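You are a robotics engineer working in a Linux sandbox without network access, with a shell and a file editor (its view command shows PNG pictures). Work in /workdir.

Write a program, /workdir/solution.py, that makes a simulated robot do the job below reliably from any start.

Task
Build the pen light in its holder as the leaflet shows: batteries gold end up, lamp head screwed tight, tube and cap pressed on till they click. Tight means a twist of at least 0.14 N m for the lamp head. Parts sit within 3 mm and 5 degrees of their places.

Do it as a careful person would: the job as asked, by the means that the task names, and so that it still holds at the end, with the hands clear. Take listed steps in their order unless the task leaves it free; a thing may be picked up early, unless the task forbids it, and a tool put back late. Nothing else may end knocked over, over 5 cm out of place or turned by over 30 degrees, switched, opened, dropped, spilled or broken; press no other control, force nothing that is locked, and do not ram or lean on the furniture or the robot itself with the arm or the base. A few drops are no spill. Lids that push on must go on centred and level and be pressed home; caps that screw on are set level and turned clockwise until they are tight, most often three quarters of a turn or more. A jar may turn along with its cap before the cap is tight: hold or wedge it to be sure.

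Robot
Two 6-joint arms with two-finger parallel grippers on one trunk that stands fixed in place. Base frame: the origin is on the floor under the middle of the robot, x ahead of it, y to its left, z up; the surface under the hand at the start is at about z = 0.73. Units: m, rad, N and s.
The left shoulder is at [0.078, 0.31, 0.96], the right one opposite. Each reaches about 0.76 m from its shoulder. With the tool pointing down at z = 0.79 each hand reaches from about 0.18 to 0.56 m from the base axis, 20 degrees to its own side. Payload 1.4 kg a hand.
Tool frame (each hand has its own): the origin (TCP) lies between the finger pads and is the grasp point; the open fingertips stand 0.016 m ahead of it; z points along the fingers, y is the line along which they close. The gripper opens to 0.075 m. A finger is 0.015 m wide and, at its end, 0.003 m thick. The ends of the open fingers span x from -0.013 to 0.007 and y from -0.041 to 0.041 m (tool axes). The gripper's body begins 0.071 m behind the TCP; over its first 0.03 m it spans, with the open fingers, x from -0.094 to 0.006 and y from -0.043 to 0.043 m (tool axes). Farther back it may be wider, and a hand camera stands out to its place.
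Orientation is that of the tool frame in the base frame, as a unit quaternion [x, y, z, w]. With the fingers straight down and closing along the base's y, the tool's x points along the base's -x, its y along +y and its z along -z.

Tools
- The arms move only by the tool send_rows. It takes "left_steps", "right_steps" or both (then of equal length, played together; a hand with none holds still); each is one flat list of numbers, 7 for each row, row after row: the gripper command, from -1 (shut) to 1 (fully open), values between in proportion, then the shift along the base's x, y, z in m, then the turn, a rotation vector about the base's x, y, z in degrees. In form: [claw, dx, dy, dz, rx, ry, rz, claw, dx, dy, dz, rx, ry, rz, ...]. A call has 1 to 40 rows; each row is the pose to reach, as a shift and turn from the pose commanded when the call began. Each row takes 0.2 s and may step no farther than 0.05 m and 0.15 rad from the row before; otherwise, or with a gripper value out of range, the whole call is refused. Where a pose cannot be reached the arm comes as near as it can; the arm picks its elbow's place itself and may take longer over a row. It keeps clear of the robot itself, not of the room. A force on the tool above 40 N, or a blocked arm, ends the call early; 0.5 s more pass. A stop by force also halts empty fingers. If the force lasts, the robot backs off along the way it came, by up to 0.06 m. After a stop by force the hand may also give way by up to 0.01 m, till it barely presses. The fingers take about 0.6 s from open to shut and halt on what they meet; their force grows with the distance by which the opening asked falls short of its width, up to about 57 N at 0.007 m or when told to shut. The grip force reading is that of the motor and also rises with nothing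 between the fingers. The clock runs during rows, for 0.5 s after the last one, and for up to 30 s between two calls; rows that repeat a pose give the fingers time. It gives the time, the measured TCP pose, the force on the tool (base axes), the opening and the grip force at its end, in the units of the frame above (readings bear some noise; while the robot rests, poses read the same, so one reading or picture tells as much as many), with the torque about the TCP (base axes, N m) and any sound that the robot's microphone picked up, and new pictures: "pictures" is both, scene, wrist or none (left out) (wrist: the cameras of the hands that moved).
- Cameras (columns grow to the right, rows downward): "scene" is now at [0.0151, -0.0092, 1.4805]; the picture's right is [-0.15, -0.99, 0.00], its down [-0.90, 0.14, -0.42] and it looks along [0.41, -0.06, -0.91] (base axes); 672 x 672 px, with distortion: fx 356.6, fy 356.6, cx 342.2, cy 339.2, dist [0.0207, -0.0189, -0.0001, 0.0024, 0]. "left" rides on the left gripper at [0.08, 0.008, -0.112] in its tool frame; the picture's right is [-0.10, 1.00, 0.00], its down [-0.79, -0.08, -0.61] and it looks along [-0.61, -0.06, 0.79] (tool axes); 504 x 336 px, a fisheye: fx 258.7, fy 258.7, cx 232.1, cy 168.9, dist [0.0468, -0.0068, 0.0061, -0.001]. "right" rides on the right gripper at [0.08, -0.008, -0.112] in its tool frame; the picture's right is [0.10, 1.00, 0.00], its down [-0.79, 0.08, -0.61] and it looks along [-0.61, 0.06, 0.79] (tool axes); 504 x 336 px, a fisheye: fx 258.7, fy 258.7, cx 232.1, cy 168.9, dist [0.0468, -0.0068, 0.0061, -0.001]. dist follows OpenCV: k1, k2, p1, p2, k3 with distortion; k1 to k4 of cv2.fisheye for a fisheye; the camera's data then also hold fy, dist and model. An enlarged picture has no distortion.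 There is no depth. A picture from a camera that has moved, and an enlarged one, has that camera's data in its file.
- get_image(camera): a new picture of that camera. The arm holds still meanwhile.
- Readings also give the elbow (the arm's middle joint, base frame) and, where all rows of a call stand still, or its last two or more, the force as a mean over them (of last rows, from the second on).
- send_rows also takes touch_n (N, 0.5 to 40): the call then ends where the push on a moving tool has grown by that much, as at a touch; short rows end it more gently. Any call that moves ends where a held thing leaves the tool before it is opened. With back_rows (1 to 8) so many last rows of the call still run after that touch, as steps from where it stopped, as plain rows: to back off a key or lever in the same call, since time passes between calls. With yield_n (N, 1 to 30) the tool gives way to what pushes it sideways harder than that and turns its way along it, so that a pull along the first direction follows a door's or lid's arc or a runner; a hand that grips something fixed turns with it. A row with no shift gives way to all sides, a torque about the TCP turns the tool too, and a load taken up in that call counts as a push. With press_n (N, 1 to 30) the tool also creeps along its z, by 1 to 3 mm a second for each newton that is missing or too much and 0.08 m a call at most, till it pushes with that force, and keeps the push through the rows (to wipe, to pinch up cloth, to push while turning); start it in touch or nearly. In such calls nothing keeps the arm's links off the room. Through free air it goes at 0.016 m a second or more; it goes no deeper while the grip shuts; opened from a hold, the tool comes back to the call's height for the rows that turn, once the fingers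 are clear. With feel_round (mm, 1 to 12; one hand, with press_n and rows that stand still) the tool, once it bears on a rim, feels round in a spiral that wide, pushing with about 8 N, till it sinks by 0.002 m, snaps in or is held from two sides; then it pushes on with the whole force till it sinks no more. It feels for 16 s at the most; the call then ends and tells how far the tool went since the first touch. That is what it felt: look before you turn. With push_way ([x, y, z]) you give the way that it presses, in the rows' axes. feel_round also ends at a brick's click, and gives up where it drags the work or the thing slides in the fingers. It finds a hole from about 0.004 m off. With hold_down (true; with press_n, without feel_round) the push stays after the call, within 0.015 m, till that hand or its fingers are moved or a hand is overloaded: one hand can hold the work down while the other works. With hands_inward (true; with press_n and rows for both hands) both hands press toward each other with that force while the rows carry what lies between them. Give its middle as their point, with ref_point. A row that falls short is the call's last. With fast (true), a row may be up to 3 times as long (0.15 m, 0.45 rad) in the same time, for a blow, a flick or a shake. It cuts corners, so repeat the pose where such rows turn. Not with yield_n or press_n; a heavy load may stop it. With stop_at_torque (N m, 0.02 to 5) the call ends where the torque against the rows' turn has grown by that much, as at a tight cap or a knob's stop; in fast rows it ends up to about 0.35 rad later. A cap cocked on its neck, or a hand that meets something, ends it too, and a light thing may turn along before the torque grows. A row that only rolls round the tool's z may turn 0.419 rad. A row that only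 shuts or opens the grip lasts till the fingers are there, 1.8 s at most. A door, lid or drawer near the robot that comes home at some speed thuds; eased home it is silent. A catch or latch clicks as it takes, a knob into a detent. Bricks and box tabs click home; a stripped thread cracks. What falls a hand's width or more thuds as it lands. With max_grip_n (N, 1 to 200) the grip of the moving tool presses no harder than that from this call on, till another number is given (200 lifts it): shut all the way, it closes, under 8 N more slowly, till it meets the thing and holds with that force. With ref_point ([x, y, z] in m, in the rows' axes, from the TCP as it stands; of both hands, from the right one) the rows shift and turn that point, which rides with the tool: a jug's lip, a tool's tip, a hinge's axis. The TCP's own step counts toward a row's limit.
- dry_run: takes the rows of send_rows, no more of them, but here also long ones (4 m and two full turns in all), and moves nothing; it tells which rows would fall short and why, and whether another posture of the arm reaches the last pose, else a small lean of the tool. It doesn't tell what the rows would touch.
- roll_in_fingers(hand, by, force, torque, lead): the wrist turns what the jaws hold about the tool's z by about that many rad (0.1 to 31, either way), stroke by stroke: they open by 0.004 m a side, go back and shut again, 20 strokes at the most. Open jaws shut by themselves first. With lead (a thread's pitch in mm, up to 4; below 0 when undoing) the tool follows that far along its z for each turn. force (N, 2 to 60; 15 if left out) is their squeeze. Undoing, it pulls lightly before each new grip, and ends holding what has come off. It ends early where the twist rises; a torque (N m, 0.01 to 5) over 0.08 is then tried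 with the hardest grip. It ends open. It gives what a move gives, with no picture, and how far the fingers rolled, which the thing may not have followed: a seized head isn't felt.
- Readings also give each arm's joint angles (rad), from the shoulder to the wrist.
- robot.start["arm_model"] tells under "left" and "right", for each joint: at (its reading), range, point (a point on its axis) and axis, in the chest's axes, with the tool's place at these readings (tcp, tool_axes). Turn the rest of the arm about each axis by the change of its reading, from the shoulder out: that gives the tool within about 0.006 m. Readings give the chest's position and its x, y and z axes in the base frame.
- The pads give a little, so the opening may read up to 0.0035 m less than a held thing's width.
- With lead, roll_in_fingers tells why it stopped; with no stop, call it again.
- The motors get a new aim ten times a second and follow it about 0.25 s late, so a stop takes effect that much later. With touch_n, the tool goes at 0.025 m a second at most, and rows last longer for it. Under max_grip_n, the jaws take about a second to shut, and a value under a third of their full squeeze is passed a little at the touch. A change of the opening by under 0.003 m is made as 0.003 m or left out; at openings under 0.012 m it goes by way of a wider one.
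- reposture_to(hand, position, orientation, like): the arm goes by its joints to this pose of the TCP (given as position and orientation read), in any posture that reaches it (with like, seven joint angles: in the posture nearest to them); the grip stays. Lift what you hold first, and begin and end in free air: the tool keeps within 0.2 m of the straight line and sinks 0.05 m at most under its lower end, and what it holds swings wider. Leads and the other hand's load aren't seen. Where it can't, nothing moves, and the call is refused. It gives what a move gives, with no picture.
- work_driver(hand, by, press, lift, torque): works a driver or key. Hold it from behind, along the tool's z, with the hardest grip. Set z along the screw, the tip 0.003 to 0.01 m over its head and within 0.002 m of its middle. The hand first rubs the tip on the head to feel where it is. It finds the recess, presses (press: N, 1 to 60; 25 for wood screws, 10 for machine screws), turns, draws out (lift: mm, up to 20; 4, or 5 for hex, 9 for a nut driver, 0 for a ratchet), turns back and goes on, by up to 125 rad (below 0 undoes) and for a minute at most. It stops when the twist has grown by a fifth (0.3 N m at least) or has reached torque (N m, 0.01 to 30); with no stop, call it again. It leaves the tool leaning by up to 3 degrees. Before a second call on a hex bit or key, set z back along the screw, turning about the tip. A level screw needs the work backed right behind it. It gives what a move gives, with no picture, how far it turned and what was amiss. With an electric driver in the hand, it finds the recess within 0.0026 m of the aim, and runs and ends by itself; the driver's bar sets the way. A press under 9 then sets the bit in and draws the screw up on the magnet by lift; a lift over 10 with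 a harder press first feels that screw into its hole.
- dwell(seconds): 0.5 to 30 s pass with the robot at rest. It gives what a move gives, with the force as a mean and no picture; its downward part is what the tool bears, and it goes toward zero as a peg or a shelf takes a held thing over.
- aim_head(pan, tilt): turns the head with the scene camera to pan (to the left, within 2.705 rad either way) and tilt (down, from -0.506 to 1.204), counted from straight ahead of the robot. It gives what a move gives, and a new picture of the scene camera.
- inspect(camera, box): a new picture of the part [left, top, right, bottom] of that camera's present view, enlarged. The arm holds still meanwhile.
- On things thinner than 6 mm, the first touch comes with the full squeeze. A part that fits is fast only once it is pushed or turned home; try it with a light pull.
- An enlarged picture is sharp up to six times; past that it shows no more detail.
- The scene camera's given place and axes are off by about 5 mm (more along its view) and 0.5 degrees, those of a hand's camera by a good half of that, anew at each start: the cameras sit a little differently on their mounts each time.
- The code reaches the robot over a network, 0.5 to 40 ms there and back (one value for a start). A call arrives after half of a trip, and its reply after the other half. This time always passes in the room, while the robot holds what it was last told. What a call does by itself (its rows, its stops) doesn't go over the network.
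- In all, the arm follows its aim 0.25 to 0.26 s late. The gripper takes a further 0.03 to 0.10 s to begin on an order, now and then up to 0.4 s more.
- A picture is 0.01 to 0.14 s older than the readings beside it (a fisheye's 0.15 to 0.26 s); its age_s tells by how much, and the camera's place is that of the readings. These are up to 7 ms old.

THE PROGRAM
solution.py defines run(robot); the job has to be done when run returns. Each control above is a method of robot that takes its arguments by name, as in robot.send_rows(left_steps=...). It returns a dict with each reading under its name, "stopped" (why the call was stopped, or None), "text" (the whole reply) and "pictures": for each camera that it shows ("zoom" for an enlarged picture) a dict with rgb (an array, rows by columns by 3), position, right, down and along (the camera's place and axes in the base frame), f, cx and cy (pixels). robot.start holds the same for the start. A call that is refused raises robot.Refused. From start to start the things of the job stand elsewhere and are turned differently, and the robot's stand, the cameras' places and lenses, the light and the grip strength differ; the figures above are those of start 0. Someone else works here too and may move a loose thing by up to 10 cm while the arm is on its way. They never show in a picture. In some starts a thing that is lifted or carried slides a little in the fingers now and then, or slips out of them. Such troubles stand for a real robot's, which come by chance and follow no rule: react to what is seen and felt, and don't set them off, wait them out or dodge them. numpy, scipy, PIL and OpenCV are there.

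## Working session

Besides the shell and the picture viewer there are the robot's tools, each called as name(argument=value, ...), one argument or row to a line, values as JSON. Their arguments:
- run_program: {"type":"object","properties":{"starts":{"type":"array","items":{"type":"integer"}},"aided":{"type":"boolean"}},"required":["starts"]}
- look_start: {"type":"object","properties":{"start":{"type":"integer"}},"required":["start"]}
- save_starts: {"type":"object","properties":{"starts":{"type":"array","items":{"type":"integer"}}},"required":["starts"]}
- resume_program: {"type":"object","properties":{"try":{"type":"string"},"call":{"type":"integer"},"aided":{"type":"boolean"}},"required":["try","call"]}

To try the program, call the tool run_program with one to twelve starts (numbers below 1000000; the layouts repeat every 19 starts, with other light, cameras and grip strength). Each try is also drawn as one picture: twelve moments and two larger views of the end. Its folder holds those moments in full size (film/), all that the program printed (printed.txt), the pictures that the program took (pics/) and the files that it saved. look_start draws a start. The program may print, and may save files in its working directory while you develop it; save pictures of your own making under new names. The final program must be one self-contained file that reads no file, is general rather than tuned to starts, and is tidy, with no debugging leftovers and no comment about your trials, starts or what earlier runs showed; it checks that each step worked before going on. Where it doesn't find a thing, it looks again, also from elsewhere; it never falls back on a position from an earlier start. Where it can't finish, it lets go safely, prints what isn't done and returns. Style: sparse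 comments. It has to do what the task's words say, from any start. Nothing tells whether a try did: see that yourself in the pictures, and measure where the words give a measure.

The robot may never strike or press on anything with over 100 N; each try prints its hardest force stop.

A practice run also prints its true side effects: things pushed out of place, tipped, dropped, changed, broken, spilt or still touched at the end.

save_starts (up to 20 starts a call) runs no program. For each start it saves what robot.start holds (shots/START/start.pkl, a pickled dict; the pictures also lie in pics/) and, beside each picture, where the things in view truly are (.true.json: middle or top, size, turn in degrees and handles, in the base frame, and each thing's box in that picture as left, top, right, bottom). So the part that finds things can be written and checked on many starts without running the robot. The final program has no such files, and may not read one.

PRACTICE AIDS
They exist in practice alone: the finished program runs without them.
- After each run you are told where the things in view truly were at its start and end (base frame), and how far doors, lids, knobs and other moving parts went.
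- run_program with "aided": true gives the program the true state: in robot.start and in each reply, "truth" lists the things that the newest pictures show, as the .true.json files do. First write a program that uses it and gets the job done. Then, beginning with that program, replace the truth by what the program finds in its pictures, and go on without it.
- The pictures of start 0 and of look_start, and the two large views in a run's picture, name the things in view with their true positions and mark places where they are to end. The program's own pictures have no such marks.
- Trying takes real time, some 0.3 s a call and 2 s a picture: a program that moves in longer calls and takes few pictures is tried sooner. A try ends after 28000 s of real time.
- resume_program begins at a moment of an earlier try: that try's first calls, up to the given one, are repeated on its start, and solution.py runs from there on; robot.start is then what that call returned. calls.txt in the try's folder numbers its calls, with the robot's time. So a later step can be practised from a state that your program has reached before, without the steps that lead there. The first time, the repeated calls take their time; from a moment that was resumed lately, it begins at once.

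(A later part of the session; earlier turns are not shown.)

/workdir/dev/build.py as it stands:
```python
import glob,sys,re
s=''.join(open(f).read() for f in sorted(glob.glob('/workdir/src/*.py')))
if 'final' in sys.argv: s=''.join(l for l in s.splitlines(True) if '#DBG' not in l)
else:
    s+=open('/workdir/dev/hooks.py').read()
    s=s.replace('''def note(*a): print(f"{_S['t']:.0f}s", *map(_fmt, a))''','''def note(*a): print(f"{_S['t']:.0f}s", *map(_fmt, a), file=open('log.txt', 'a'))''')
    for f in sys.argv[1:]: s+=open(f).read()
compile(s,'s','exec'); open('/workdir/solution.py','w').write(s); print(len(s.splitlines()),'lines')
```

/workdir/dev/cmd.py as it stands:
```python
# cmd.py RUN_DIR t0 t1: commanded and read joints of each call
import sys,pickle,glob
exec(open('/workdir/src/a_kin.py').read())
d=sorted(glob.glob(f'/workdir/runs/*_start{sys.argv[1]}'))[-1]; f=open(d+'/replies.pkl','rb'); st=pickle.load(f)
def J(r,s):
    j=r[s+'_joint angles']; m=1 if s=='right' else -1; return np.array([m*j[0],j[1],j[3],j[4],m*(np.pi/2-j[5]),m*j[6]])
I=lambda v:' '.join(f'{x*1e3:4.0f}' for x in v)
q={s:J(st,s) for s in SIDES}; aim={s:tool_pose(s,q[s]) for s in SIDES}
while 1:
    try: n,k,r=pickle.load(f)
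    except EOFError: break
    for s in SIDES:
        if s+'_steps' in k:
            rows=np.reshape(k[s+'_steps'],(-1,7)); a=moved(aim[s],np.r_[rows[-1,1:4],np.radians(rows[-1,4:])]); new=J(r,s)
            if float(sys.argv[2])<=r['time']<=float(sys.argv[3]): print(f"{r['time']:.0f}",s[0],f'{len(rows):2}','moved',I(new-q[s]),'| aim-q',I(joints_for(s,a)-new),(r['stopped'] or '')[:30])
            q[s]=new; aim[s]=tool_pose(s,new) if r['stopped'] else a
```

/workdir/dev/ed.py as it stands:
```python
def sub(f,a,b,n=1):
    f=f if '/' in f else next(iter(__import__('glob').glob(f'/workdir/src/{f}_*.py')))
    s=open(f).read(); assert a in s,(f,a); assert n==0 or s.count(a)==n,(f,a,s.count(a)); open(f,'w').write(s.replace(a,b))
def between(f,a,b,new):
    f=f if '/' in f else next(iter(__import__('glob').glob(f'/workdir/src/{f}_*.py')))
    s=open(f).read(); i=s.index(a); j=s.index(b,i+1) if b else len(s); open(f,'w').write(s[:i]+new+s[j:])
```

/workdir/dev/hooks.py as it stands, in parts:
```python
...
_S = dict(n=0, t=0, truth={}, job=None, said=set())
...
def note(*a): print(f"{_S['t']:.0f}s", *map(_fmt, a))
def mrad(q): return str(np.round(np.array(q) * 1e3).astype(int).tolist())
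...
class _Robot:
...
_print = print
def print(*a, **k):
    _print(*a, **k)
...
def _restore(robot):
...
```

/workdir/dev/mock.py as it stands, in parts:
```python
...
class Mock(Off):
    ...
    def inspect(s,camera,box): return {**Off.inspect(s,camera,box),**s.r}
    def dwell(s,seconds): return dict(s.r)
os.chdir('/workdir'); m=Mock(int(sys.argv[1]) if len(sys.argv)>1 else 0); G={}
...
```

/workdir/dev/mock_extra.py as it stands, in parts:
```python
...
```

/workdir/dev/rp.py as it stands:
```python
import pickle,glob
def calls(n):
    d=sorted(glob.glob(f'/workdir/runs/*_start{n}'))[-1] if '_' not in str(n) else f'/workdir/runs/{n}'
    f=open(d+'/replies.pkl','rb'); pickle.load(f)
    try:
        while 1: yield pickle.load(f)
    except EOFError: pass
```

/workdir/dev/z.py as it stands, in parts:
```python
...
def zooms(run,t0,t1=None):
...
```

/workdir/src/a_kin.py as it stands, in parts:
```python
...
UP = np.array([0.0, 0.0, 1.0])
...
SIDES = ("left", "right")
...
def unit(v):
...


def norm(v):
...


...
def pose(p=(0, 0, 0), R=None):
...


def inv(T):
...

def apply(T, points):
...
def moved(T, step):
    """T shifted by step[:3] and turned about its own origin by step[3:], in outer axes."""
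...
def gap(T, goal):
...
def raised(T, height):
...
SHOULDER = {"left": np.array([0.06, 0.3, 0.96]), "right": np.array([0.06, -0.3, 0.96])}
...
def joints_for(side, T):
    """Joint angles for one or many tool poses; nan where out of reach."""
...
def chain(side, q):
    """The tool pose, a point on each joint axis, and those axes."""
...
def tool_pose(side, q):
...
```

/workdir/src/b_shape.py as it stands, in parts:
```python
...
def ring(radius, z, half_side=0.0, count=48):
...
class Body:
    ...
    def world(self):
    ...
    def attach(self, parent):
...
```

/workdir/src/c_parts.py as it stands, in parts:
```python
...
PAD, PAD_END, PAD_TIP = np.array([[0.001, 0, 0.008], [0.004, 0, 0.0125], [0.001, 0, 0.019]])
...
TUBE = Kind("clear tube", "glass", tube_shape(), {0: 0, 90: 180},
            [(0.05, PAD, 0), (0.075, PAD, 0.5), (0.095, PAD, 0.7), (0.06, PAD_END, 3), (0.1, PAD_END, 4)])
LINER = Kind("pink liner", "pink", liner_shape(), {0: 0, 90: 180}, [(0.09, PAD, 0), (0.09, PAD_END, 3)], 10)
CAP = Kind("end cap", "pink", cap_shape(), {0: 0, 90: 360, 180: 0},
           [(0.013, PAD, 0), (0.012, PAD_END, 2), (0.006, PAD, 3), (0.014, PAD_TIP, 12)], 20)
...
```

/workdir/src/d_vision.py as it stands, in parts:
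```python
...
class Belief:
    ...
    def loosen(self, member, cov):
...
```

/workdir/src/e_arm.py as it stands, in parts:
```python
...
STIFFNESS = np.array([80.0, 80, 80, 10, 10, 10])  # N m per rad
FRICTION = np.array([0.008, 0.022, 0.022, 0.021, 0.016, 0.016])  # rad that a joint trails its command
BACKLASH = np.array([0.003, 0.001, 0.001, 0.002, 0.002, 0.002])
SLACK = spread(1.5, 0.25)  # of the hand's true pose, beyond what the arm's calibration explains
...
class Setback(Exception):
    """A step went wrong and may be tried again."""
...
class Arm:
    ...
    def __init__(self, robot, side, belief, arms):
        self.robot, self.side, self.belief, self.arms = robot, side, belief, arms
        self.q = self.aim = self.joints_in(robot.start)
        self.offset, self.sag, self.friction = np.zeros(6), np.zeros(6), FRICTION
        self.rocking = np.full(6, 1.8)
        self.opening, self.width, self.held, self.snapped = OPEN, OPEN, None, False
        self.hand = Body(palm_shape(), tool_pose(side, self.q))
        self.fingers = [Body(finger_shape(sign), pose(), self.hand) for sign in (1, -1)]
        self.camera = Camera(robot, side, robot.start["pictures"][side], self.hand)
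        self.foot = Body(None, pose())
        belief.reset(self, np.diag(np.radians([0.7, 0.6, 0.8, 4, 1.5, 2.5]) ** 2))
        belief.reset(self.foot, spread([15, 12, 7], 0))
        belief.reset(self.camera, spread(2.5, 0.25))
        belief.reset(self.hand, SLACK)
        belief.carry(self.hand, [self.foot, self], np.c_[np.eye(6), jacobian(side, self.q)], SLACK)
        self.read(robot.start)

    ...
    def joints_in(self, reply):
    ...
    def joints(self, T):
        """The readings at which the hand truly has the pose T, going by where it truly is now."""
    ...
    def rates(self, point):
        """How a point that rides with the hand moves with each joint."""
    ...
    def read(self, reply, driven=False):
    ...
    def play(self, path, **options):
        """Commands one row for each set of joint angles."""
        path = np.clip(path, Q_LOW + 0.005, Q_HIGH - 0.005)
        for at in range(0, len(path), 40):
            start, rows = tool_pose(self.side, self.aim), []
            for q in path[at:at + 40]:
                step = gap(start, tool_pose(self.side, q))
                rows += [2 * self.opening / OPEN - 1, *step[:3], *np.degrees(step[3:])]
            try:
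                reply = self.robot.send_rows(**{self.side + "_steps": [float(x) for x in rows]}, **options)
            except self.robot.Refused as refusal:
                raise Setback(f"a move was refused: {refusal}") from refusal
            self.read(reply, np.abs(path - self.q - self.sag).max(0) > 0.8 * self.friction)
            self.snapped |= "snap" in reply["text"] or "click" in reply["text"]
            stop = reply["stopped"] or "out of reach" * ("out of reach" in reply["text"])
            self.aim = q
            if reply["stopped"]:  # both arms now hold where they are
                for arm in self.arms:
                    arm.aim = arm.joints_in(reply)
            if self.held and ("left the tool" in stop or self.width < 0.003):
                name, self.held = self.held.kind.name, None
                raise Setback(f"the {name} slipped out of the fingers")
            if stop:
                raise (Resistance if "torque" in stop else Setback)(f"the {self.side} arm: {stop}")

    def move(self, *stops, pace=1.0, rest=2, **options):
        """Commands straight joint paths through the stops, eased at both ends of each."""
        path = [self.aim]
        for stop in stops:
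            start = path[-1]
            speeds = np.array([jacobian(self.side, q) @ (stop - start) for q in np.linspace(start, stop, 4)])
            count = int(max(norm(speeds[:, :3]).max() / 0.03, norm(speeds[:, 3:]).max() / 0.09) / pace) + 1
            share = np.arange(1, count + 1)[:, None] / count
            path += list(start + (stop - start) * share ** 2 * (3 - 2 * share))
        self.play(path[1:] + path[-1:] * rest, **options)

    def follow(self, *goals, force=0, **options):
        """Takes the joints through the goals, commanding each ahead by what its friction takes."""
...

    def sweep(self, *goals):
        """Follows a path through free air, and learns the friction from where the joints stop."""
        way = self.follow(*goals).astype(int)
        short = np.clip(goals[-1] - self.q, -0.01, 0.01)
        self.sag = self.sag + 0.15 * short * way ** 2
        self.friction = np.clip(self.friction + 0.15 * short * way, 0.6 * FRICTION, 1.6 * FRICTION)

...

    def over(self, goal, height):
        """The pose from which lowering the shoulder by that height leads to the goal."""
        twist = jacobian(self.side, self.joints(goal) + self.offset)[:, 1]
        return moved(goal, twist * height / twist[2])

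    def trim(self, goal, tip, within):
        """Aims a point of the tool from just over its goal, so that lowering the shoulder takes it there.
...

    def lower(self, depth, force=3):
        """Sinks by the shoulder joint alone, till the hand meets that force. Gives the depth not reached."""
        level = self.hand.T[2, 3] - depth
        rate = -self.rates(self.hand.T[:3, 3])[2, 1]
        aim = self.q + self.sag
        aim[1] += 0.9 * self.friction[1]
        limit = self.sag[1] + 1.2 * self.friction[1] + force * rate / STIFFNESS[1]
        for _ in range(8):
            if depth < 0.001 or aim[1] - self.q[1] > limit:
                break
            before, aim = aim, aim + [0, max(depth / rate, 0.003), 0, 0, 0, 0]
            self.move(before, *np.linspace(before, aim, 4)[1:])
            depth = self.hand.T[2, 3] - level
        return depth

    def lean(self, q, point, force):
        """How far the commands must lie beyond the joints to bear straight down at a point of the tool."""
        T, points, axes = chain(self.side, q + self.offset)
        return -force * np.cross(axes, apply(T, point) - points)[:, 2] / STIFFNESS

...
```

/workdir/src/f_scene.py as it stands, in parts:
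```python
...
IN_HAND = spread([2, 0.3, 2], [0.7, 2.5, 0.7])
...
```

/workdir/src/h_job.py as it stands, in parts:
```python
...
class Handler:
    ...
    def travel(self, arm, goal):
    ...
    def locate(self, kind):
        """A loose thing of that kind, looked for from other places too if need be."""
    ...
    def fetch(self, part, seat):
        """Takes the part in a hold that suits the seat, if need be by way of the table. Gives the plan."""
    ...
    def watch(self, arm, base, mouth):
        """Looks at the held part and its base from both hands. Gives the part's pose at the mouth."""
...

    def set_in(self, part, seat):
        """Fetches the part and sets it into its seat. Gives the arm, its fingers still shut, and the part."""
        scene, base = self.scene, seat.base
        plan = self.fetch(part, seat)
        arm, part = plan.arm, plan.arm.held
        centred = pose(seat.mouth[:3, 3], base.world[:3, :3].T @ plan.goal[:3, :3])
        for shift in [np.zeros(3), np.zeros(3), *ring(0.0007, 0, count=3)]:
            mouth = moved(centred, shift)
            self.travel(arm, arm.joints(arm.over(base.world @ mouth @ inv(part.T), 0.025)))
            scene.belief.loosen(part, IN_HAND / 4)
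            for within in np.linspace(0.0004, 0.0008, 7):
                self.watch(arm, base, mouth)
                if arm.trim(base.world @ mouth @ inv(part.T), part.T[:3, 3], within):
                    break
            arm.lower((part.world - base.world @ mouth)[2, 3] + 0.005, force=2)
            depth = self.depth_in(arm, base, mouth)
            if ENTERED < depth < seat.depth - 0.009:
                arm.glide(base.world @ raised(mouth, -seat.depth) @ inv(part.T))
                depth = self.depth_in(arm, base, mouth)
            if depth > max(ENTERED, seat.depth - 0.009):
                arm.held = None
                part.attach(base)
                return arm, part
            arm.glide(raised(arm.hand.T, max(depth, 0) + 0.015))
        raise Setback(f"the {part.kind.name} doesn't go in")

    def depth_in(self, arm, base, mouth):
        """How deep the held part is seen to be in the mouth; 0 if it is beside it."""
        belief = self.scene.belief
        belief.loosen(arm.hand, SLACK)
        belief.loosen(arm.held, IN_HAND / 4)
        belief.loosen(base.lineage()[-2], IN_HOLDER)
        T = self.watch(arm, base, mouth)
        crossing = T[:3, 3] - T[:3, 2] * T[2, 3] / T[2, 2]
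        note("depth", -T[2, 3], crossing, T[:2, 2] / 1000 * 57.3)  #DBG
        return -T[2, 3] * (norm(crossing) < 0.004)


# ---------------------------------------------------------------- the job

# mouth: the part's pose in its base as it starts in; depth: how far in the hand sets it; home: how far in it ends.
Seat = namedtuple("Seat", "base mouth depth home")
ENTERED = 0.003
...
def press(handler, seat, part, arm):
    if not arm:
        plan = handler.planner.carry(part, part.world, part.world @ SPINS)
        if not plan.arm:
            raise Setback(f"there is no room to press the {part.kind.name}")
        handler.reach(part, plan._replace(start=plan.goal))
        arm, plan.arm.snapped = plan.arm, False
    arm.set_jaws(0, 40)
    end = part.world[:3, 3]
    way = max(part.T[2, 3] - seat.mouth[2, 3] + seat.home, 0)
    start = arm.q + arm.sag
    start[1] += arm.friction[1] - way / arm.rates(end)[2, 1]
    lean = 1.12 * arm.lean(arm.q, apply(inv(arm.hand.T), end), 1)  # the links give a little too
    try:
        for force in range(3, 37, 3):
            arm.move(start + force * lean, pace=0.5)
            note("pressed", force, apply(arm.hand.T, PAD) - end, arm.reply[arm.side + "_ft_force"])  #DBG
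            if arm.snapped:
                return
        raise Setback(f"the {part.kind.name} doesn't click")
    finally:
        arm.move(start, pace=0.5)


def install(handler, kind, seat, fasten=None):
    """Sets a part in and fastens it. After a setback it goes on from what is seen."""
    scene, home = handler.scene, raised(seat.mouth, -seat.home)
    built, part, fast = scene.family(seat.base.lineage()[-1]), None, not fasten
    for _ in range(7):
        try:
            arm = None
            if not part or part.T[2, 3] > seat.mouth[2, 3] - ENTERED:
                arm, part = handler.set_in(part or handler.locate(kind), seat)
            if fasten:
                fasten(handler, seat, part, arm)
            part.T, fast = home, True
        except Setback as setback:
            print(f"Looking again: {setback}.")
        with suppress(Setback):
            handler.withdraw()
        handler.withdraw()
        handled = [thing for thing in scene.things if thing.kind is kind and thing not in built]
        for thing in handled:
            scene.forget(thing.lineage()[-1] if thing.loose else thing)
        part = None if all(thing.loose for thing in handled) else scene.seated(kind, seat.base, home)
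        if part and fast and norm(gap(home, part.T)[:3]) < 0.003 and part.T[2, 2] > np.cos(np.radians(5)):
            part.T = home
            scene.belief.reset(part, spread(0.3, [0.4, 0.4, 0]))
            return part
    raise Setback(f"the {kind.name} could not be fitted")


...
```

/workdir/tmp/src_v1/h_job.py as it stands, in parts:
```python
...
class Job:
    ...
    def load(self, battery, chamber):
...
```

View /workdir/tmp/a.png

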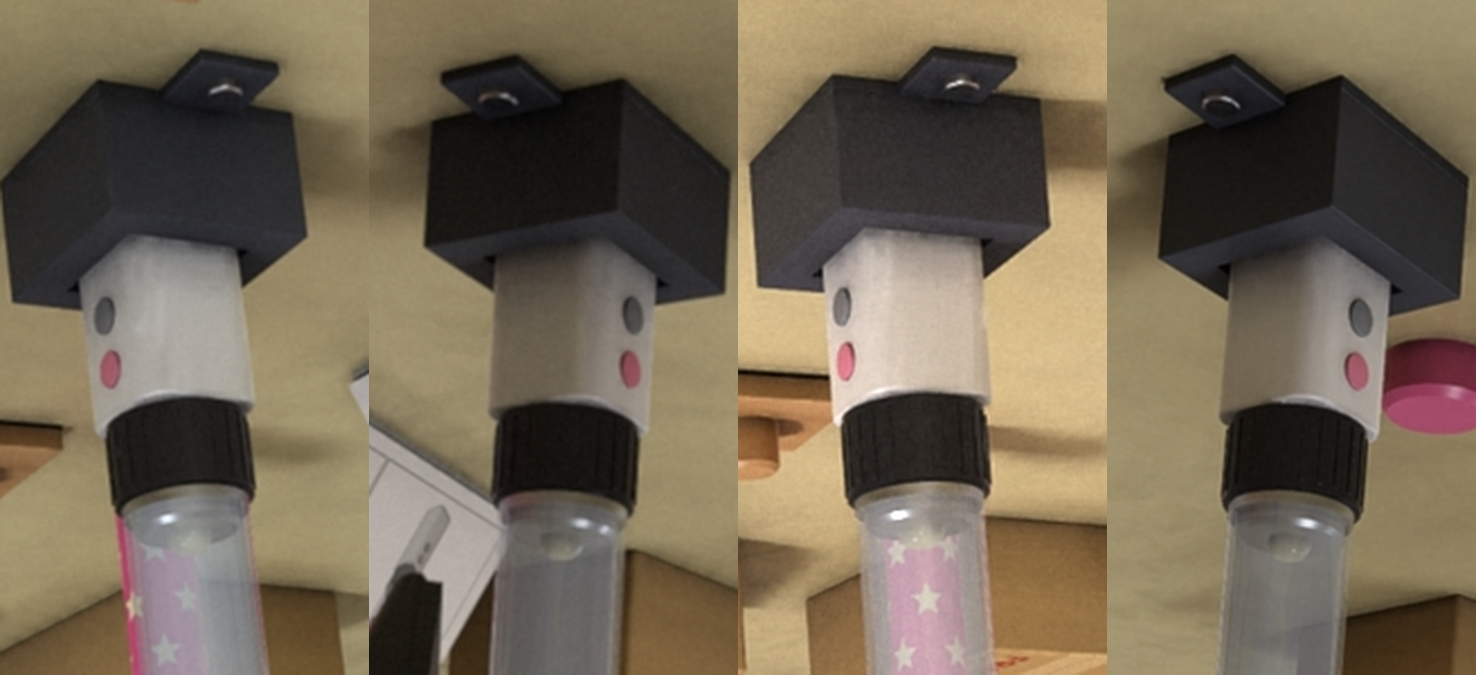

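```bash
cd /workdir && tail -qn1 runs/025_start3/calls.txt runs/028_start14/calls.txt; dev/s 025 | grep tube | cut -c1-150
```

```text
516 1179.5 s inspect
470 1069.2 s inspect
  703s tube R 0.6 -60: m2 w33.2 !v73l !v75l !v77l !v79l m9 d3.0 F12 ok[0.0 -0.1 24.1] 
  708s tube L 5.4 72 L 1.2 -48: m4 w33.0 
  805s tube R 0.0 84: m5 w32.3 !v93r !v94l <a pose is out of reach.> 
  897s tube L 0.0 84: m6 w33.2 m12 d6.5 F15 ok[-0.2 0.0 24.1] 
```

resume_program(
  try="028_start14",
  call=420,
  aided=true,
)

```text
start 14: the program ran to its end; ended at 974 s after 1 calls; force stops 0; side effects: none; picture: runs/035_start14/film.png
truly, at the start (base frame, m): slim battery middle [0.489, 0.155, 0.757], turned -100.0 degrees; slim battery middle [0.482, 0.115, 0.757], turned -100.0 degrees; slim battery middle [0.475, 0.076, 0.757], turned -100.0 degrees; pink liner middle [0.624, -0.179, 0.78], turned -58.0 degrees; lamp head middle [0.741, -0.051, 0.748], turned 103.0 degrees; clear tube middle [0.359, -0.234, 0.747], turned 91.0 degrees; end cap middle [0.525, -0.177, 0.739], turned -89.0 degrees; battery block middle [0.482, 0.115, 0.739], turned -100.0 degrees; blue liner middle [0.49, -0.28, 0.79], turned -90.0 degrees; small parcel middle [0.575, -0.53, 0.76], turned 7.0 degrees; pen light grip middle [0.535, -0.05, 0.777], turned -90.0 degrees; peg block middle [0.535, -0.28, 0.744], turned -90.0 degrees
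truly, at the end (base frame, m): pink liner middle [0.534, -0.05, 0.89], turned -45.0 degrees; lamp head middle [0.535, -0.05, 0.827], turned 69.0 degrees; clear tube middle [0.535, -0.05, 0.889], turned 130.0 degrees; end cap middle [0.525, -0.177, 0.739], turned -89.0 degrees; blue liner middle [0.49, -0.28, 0.79], turned -90.0 degrees; small parcel middle [0.555, 0.42, 0.76], turned -6.0 degrees; peg block middle [0.535, -0.28, 0.744], turned -90.0 degrees; small parcel middle [0.575, -0.53, 0.76], turned 7.0 degrees; battery block middle [0.48, 0.113, 0.739], turned -99.0 degrees
[('iner', 0, [0.84, 0.94]), ('tube', 0, [0.833, 0.945]), (' cap', 0, [0.73, 0.749])]
```

```bash
cd /workdir && grep -E "v[0-9]+ . tube" runs/029_start2/log.txt runs/028_start14/log.txt runs/029_start7/log.txt | cut -c6-50 | awk 'NR<5 || !/start2/' | head -20; python3 - <<'E'
exec(open('/workdir/dev/z.py').read())
fs=zooms('029_start2',768)[:2]+zooms('028_start14',904)[:2]
ims=[Image.open(f).rotate(180).crop((170,20,334,320)).resize((369,675),Image.LANCZOS) for c,f in fs]
o=Image.new('RGB',(369*4,675))
for i,m in enumerate(ims): o.paste(m,(369*i,0))
o.save('/workdir/tmp/a.png')
E
```

```text
029_start2/log.txt:10s    v7 s tube 0.81/306 
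029_start2/log.txt:694s    v51 l tube 0.96/32
029_start2/log.txt:698s    v52 l tube 0.96/32
029_start2/log.txt:710s    v53 l tube 0.91/25
028_start14/log.txt:11s    v7 s tube 0.87/330
028_start14/log.txt:750s    v57 r tube 0.88/3
028_start14/log.txt:753s    v58 r tube 0.91/3
028_start14/log.txt:768s    v59 r tube 0.86/2
028_start14/log.txt:974s    v83 l tube 0.83/5
028_start14/log.txt:974s    v84 r tube 0.84/5
028_start14/log.txt:974s    v85 s tube 0.91/5
028_start14/log.txt:1068s    v94 l tube 0.77/
028_start14/log.txt:1068s    v95 r tube 0.82/
028_start14/log.txt:1068s    v96 s tube 0.90/
029_start7/log.txt:10s    v7 s tube 0.77/330 
029_start7/log.txt:633s    v52 r tube 0.87/32
029_start7/log.txt:636s    v53 r tube 0.93/32
029_start7/log.txt:649s    v54 r tube 0.75/25
```

View /workdir/tmp/a.png

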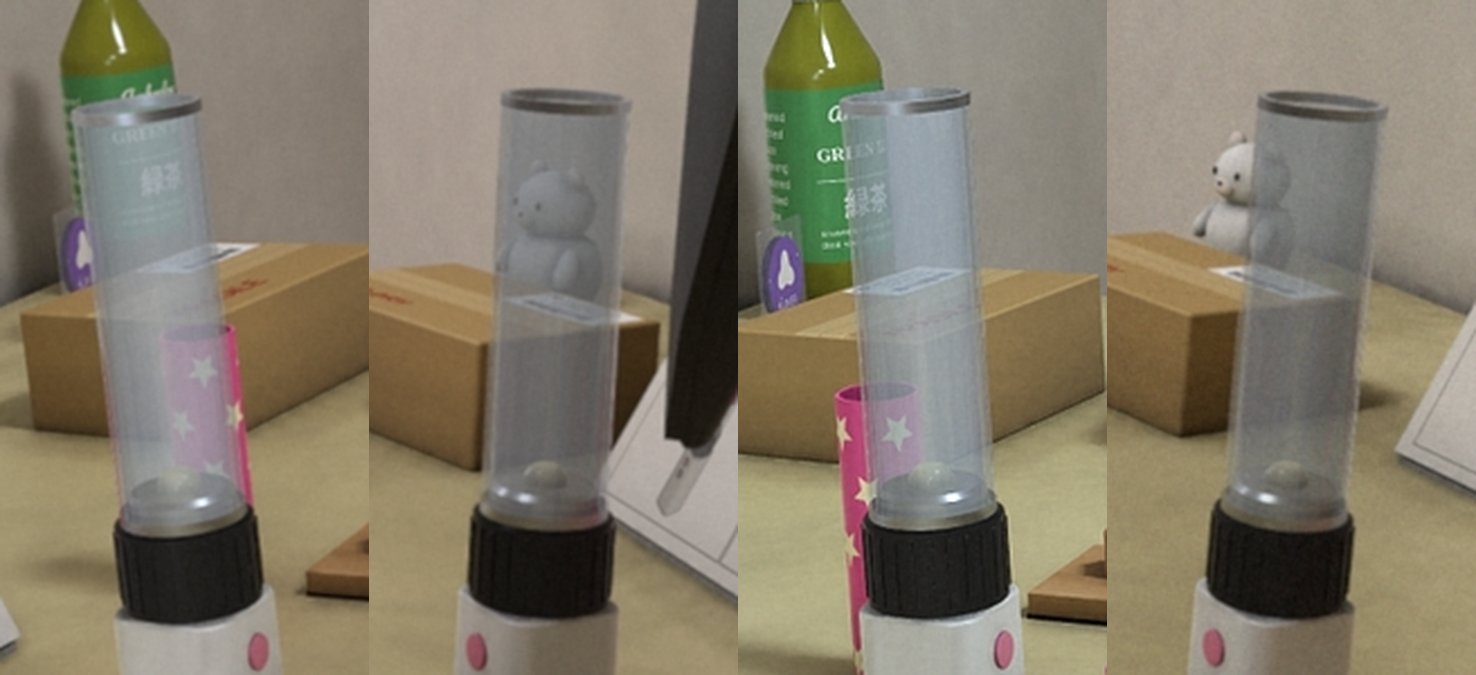

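```bash
cd /workdir && cat > dev/an16.py <<'E'
import sys
exec(open('/workdir/src/a_kin.py').read()); exec(open('/workdir/dev/rp.py').read())
def J(r,s):
    j=r[s+'_joint angles']; m=1 if s=='right' else -1; return np.array([m*j[0],j[1],j[3],j[4],m*(np.pi/2-j[5]),m*j[6]])
A=[]
for run in ['025_start1','028_start14']+[f'029_start{k}' for k in (0,2,4,5,6,7)]:
    st=pickle.load(open(f'/workdir/runs/{run}/replies.pkl','rb')); q={s:J(st,s) for s in SIDES}; aim={s:tool_pose(s,q[s]) for s in SIDES}; D={s:[] for s in SIDES}
    for n,k,r in calls(run):
        if r.get('stopped'): break
        for s in SIDES:
            if s+'_steps' in k:
                rows=np.reshape(k[s+'_steps'],(-1,7)); aim[s]=moved(aim[s],np.r_[rows[-1,1:4],np.radians(rows[-1,4:])]); new=J(r,s)
                if len(rows)<14 and 'stop_at_torque' not in k and abs(r[s+'_ft_force'][2])<4: D[s].append(np.r_[new-q[s],joints_for(s,aim[s])-new,norm((chain(s,new)[1][4]-SHOULDER[s])[:2])])
                q[s]=new
    for s in SIDES:
        d=np.array(D[s])
        if len(d)<30: continue
        o=[]
        for j in range(6):
            p,m=[np.median(d[d[:,j]*g>.005,6+j])*1e3 if (d[:,j]*g>.005).any() else np.nan for g in (1,-1)]; o.append(f'{(p+m)/2:3.0f}±{(p-m)/2:2.0f}')
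        print(run[4:],s[0],*o); A.append(d)
d=np.concatenate(A); d=d[np.isfinite(d).all(1)]
for j in (1,2,3):
    e=d[np.abs(d[:,j])>.008]; g=np.sign(e[:,j]); x=e[:,12]-.4; X=np.c_[g*0+1,x,g,g*x]; c=np.linalg.lstsq(X,e[:,6+j],rcond=None)[0]; print(j,(c*1e3).round(),round((e[:,6+j]-X@c).std()*1e3),x.min().round(2),x.max().round(2))
E
python3 dev/an16.py
```

```text
start1 l   1± 6  -7±30  -1±18  -2±19  -0±14  -1±15
start1 r   1± 5  -6±31  -2±15   0±13  -0±11   2±12
start14 r  -0± 6  -5±29  -6±12   2±14   2±13   0±11
start0 r  -2± 4  -5±31  -4±17  -0±12   1±11  -0±12
start2 l   2± 4  -6±29  -4±14   2±16   2±12   1±15
start2 r   0± 8  -3±28  -8±18   0±16  -0±11   1± 9
start4 r  -1± 5  -7±27  -7±14  -0±12   0±13  -1±13
start5 l  -0± 5   2±21  -4±11   0±17  -0±12 nan±nan
start5 r   1± 7  -4±29 -10±13   1±16   1±16   3±10
start6 r  -1± 4  -4±30  -1±10   0± 9   1±13   2±11
start7 r  -0± 5  -5±25  -9±17   2±16   2±12  -1±12
1 [-4.  2. 26. 41.] 8 -0.17 0.19
2 [ -8.  19.  16. -15.] 11 -0.17 0.19
3 [ -1.  12.  15. -14.] 13 -0.18 0.19
```

```bash
cd /workdir && cat > tmp/e.py <<'E'
exec(open('dev/ed.py').read())
sub('e','''FRICTION = np.array([0.008, 0.022, 0.022, 0.021, 0.016, 0.016])  # rad that a joint trails its command
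''','''FRICTION = np.array([0.008, 0.029, 0.022, 0.021, 0.016, 0.016])  # rad that a joint trails its command
SAG = np.array([0, -0.005, -0.005, 0, 0, 0])
''')
sub('e','np.zeros(6), np.zeros(6), FRICTION','np.zeros(6), SAG, FRICTION')
sub('e','''            if reply["stopped"]:  # both arms now hold where they are
                for arm in self.arms:
                    arm.aim = arm.joints_in(reply)
''','''            if reply["stopped"]:
                self.rebase(reply)
''')
sub('e','''    def move(self, *stops''','''    def rebase(self, reply):
        """A stop makes both arms hold where they are. Sets this one's command to a known pose."""
        for arm in self.arms:
            arm.aim = arm.joints_in(reply)
        T = tool_pose(self.side, self.aim)
        with suppress(self.robot.Refused):
            self.read(self.robot.reposture_to(
                hand=self.side, position=T[:3, 3].tolist(), like=list(reply[self.side + "_joint angles"]),
                orientation=Rotation.from_matrix(T[:3, :3]).as_quat().tolist()))
            note("rebased", mrad(self.q - self.aim))  #DBG

    def move(self, *stops''')
between('e','    def sweep(self','    def over(self','''    def catch_up(self, goal):
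        """Commands those joints further that friction has left short of the goal."""
        for _ in range(2):
            short = goal - self.q
            short *= (np.abs(short) > 0.008) & (short * (self.aim - self.q - self.sag) > 0)
            if short.any():
                self.move(self.aim + np.clip(short, -0.025, 0.025), pace=0.5)

    def sweep(self, *goals):
        """Follows a path through free air, and learns the friction from where the lighter joints stop."""
        way = self.follow(*goals).astype(int) * [1, 0, 1, 1, 1, 1]
        short = np.clip(goals[-1] - self.q, -0.01, 0.01)
        self.sag = self.sag + 0.15 * short * way ** 2
        self.friction = np.clip(self.friction + 0.15 * short * way, 0.6 * FRICTION, 1.6 * FRICTION)
        self.catch_up(goals[-1])

    def glide(self, T):
        """Moves the hand straight to a true pose."""
        step = gap(self.hand.T, T)
        count = int(norm(step[:3]) / 0.008) + 1
        goals = [self.joints(moved(self.hand.T, step * (k + 1) / count)) for k in range(count)]
        self.follow(*goals, pace=0.5)
        self.catch_up(goals[-1])

''')
between('e','    def lower(self','    def lean(self','''    def creep(self, joint, point, way, distance, force):
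        """Takes a point of the tool along a way by one joint alone, or till it meets about that force."""
        begin = apply(self.hand.T, point)
        rate = way @ self.rates(begin)[:, joint]
        ahead = np.sign(rate) * np.eye(6)[joint]
        aim = self.q + self.sag + 0.9 * self.friction * ahead
        limit = 1.25 * self.friction[joint] + force * abs(rate) / STIFFNESS[joint]
        for _ in range(8):
            left = distance - way @ (apply(self.hand.T, point) - begin)
            if left < 0.001 or (aim - self.q - self.sag) @ ahead > limit:
                break
            before, aim = aim, aim + max(left / abs(rate), 0.003) * ahead
            self.move(*np.linspace(before, aim, 4))

    def lower(self, depth, force=3):
        self.creep(1, PAD, -UP, depth, force)

''')
between('h','    def set_in(self','    def depth_in','''    def set_in(self, part, seat):
        """Fetches the part and sets it into its seat. Gives the arm, its fingers still shut, and the part."""
        base = seat.base
        plan = self.fetch(part, seat)
        arm, part = plan.arm, plan.arm.held
        centred = pose(seat.mouth[:3, 3], base.world[:3, :3].T @ plan.goal[:3, :3])
        for shift in [np.zeros(3), np.zeros(3), *ring(0.0007, 0, count=3)]:
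            mouth = moved(centred, shift)
            if part.kind is LINER:
                self.edge_in(arm, base, mouth)
            else:
                arm.lower(self.line_up(arm, base, mouth) + 0.005, force=2)
            depth = self.depth_in(arm, base, mouth)
            if ENTERED < depth < seat.depth - 0.009:
                arm.glide(base.world @ raised(mouth, -seat.depth) @ inv(part.T))
                depth = self.depth_in(arm, base, mouth)
            if depth > max(ENTERED, seat.depth - 0.009):
                arm.held = None
                part.attach(base)
                return arm, part
            arm.glide(raised(arm.hand.T, max(depth, 0) + 0.015))
        raise Setback(f"the {part.kind.name} doesn't go in")

    def line_up(self, arm, base, mouth):
        """Brings the held part just over its pose at the mouth. Gives the height that is left."""
        part = arm.held
        self.travel(arm, arm.joints(arm.over(base.world @ mouth @ inv(part.T), 0.025)))
        self.scene.belief.loosen(part, IN_HAND / 4)
        for within in np.linspace(0.0004, 0.0008, 7):
            self.watch(arm, base, mouth)
            if arm.trim(base.world @ mouth @ inv(part.T), part.T[:3, 3], within):
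                break
        return (part.world - base.world @ mouth)[2, 3]

    def edge_in(self, arm, base, mouth):
        """For a close fit with no chamfer: dips one edge in, draws it to the wall, and rights the part."""
        part = arm.held
        inward = unit(apply(inv(base.world), SHOULDER[arm.side]) * [1, 1, 0])
        leaning = moved(mouth, np.r_[-0.002 * inward, np.radians(8) * np.cross(UP, inward)])
        arm.lower(self.line_up(arm, base, leaning), force=1)
        self.depth_in(arm, base, mouth)  #DBG
        arm.creep(3, part.T[:3, 3], base.world[:3, :3] @ inward, 0.0035, force=0.5)
        self.depth_in(arm, base, mouth)  #DBG
        arm.lower(0.004, force=1)
        if self.depth_in(arm, base, mouth) > ENTERED:
            arm.glide(base.world @ raised(mouth, -0.015) @ inv(part.T))

''')
between('h','''    try:
        for force in range(3, 37''','def install','''    for force in range(12, 37, 6):
        ramp = np.arange(0, force + 1, 2)
        arm.play(start + np.outer([*ramp, force, *ramp[::-1]], lean))
        note("pressed", force, apply(arm.hand.T, PAD) - end)  #DBG
        if arm.snapped:
            return
    raise Setback(f"the {part.kind.name} doesn't click")


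''')
E
python3 tmp/e.py; python3 dev/build.py; python3 dev/mock.py 1
cat > dev/exp14.py <<'E'

def run(robot):
    robot=_Robot(robot); H,tube=_restore(robot); S=H.scene
    for a in S.arms: a.friction=a.friction.copy(); a.friction[1]=FRICTION[1]; a.sag[1]=SAG[1]
    def tr():
        robot.get_image(camera='scene'); t=_S['truth']; t=t['things'] if isinstance(t,dict) else t
        _print([(x['name'][-4:],x['tilt'],x['foot_top_z']) for x in t if x['name'] in('clear tube','end cap','pink liner')])
    tr(); _d=H.depth_in; n=[0]
    def d(*a):
        n[0]+=1
        if n[0]>14: raise KeyError
        return _d(*a)
    H.depth_in=d
    try:
        install(H,LINER,Seat(tube, pose(TUBE.height * UP), 0.07, 0.104))
        seat=Seat(tube, pose(TUBE.height * UP), 0.011, 0.012)
        arm,part=H.set_in(H.locate(CAP),seat); press(H,seat,part,arm); _print('snapped')
    except Exception: _print(_tb.format_exc()[-200:])
    tr()
E
python3 dev/build.py tmp/state_*LINER.py dev/exp14.py
```

```text
1707 lines

215s cpu 9
, line 786, in move
    self.play(path[1:] + path[-1:] * rest, **options)
    ~~~~~~~~~^^^^^^^^^^^^^^^^^^^^^^^^^^^^^^^^^^^^^^^^
  File "/workdir/solution.py", line 759, in play
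    self.rebase(reply)
    ~~~~~~~~~~~^^^^^^^
  File "/workdir/solution.py", line 772, in rebase
    self.read(self.robot.reposture_to(
              ~~~~~~~~~~~~~~~~~~~~~~~^
        hand=self.side, position=T[:3, 3].tolist(), like=list(reply[self.side + "_joint angles"]),
        ^^^^^^^^^^^^^^^^^^^^^^^^^^^^^^^^^^^^^^^^^^^^^^^^^^^^^^^^^^^^^^^^^^^^^^^^^^^^^^^^^^^^^^^^^^
        orientation=Rotation.from_matrix(T[:3, :3]).as_quat().tolist()))
        ^^^^^^^^^^^^^^^^^^^^^^^^^^^^^^^^^^^^^^^^^^^^^^^^^^^^^^^^^^^^^^^
  File "/workdir/solution.py", line 1681, in call
    r = getattr(s.r, name)(**k); _S['t'] = r.get('time', _S['t'])
        ~~~~~~~^^^^^^^^^^^
AttributeError: 'Mock' object has no attribute 'reposture_to'

1732 lines
```

resume_program(
  try="029_start7",
  call=312,
  aided=true,
)

```text
start 7: the program ran to its end; ended at 848 s after 94 calls; force stops 0; side effects: pen cap is still touched; picture: runs/036_start7/film.png
truly, at the start (base frame, m): slim battery middle [0.47, 0.151, 0.757], turned -71.0 degrees; slim battery middle [0.483, 0.113, 0.757], turned -71.0 degrees; slim battery middle [0.495, 0.075, 0.757], turned -71.0 degrees; pink liner middle [0.656, -0.353, 0.78], turned -45.0 degrees; lamp head middle [0.518, -0.232, 0.748], turned 158.0 degrees; clear tube middle [0.41, -0.223, 0.747], turned -66.0 degrees; end cap middle [0.583, 0.03, 0.739], turned -114.0 degrees; blue liner middle [0.49, -0.33, 0.79], turned -90.0 degrees; small parcel middle [0.555, 0.37, 0.76], turned -6.0 degrees; peg block middle [0.535, -0.33, 0.744], turned -90.0 degrees; small parcel middle [0.575, -0.58, 0.76], turned 7.0 degrees
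truly, at the end (base frame, m): slim battery middle [0.543, -0.099, 0.803], turned -95.0 degrees; slim battery middle [0.53, -0.093, 0.803], turned -79.0 degrees; slim battery middle [0.533, -0.107, 0.803], turned -62.0 degrees; pink liner middle [0.536, -0.099, 0.891], turned -13.0 degrees; lamp head middle [0.536, -0.099, 0.828], turned -149.0 degrees; clear tube middle [0.537, -0.098, 0.889], turned -161.0 degrees; end cap middle [0.538, -0.098, 0.942], turned -119.0 degrees; pen light grip middle [0.536, -0.1, 0.778], turned -90.0 degrees; blue liner middle [0.49, -0.33, 0.79], turned -90.0 degrees; battery block middle [0.481, 0.111, 0.739], turned -73.0 degrees; peg block middle [0.535, -0.33, 0.744], turned -90.0 degrees; small parcel middle [0.555, 0.37, 0.76], turned -6.0 degrees; leaflet middle [0.875, -0.161, 0.863], turned -96.0 degrees
[('iner', 0, [0.73, 0.83]), ('tube', 0, [0.833, 0.945]), (' cap', 0, [0.73, 0.749])]
snapped
[('iner', 1, [0.84, 0.941]), ('tube', 1, [0.832, 0.945]), (' cap', 1, [0.933, 0.952])]
```

```bash
cd /workdir && dev/s; grep -E "depth|pressed|heard" $(ls -d runs/* | tail -1)/log.txt | paste -sd'|'
```

```text
036_start7 
  0s liner R 0.6 40: m2 w27.5 m6 d-0.9 d0.6 d6.0 d13.3 d71.8 ok[-0.9 -0.3 7.5] 
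  778s cap R 0.2 44: m1 w38.9 m7 d4.2
753s depth -0.9mm [2.0 -0.3 0.0] [-7.9 1.0]|756s depth 0.6mm [-1.1 0.1 0.0] [-7.3 0.9]|758s depth 6.0mm [-1.1 0.0 0.0] [-6.6 0.7]|762s depth 13.3mm [-0.6 -1.4 0.0] [-0.2 -0.2]|766s depth 71.8mm [-0.3 0.2 0.0] [0.4 0.8]|838s depth 4.2mm [-0.0 -0.0 0.0] [0.5 0.5]|844s pressed 12 [1.9 0.7 5.6]|848s TEXT heard: snap|848s pressed 18 [2.3 1.4 4.3]
```

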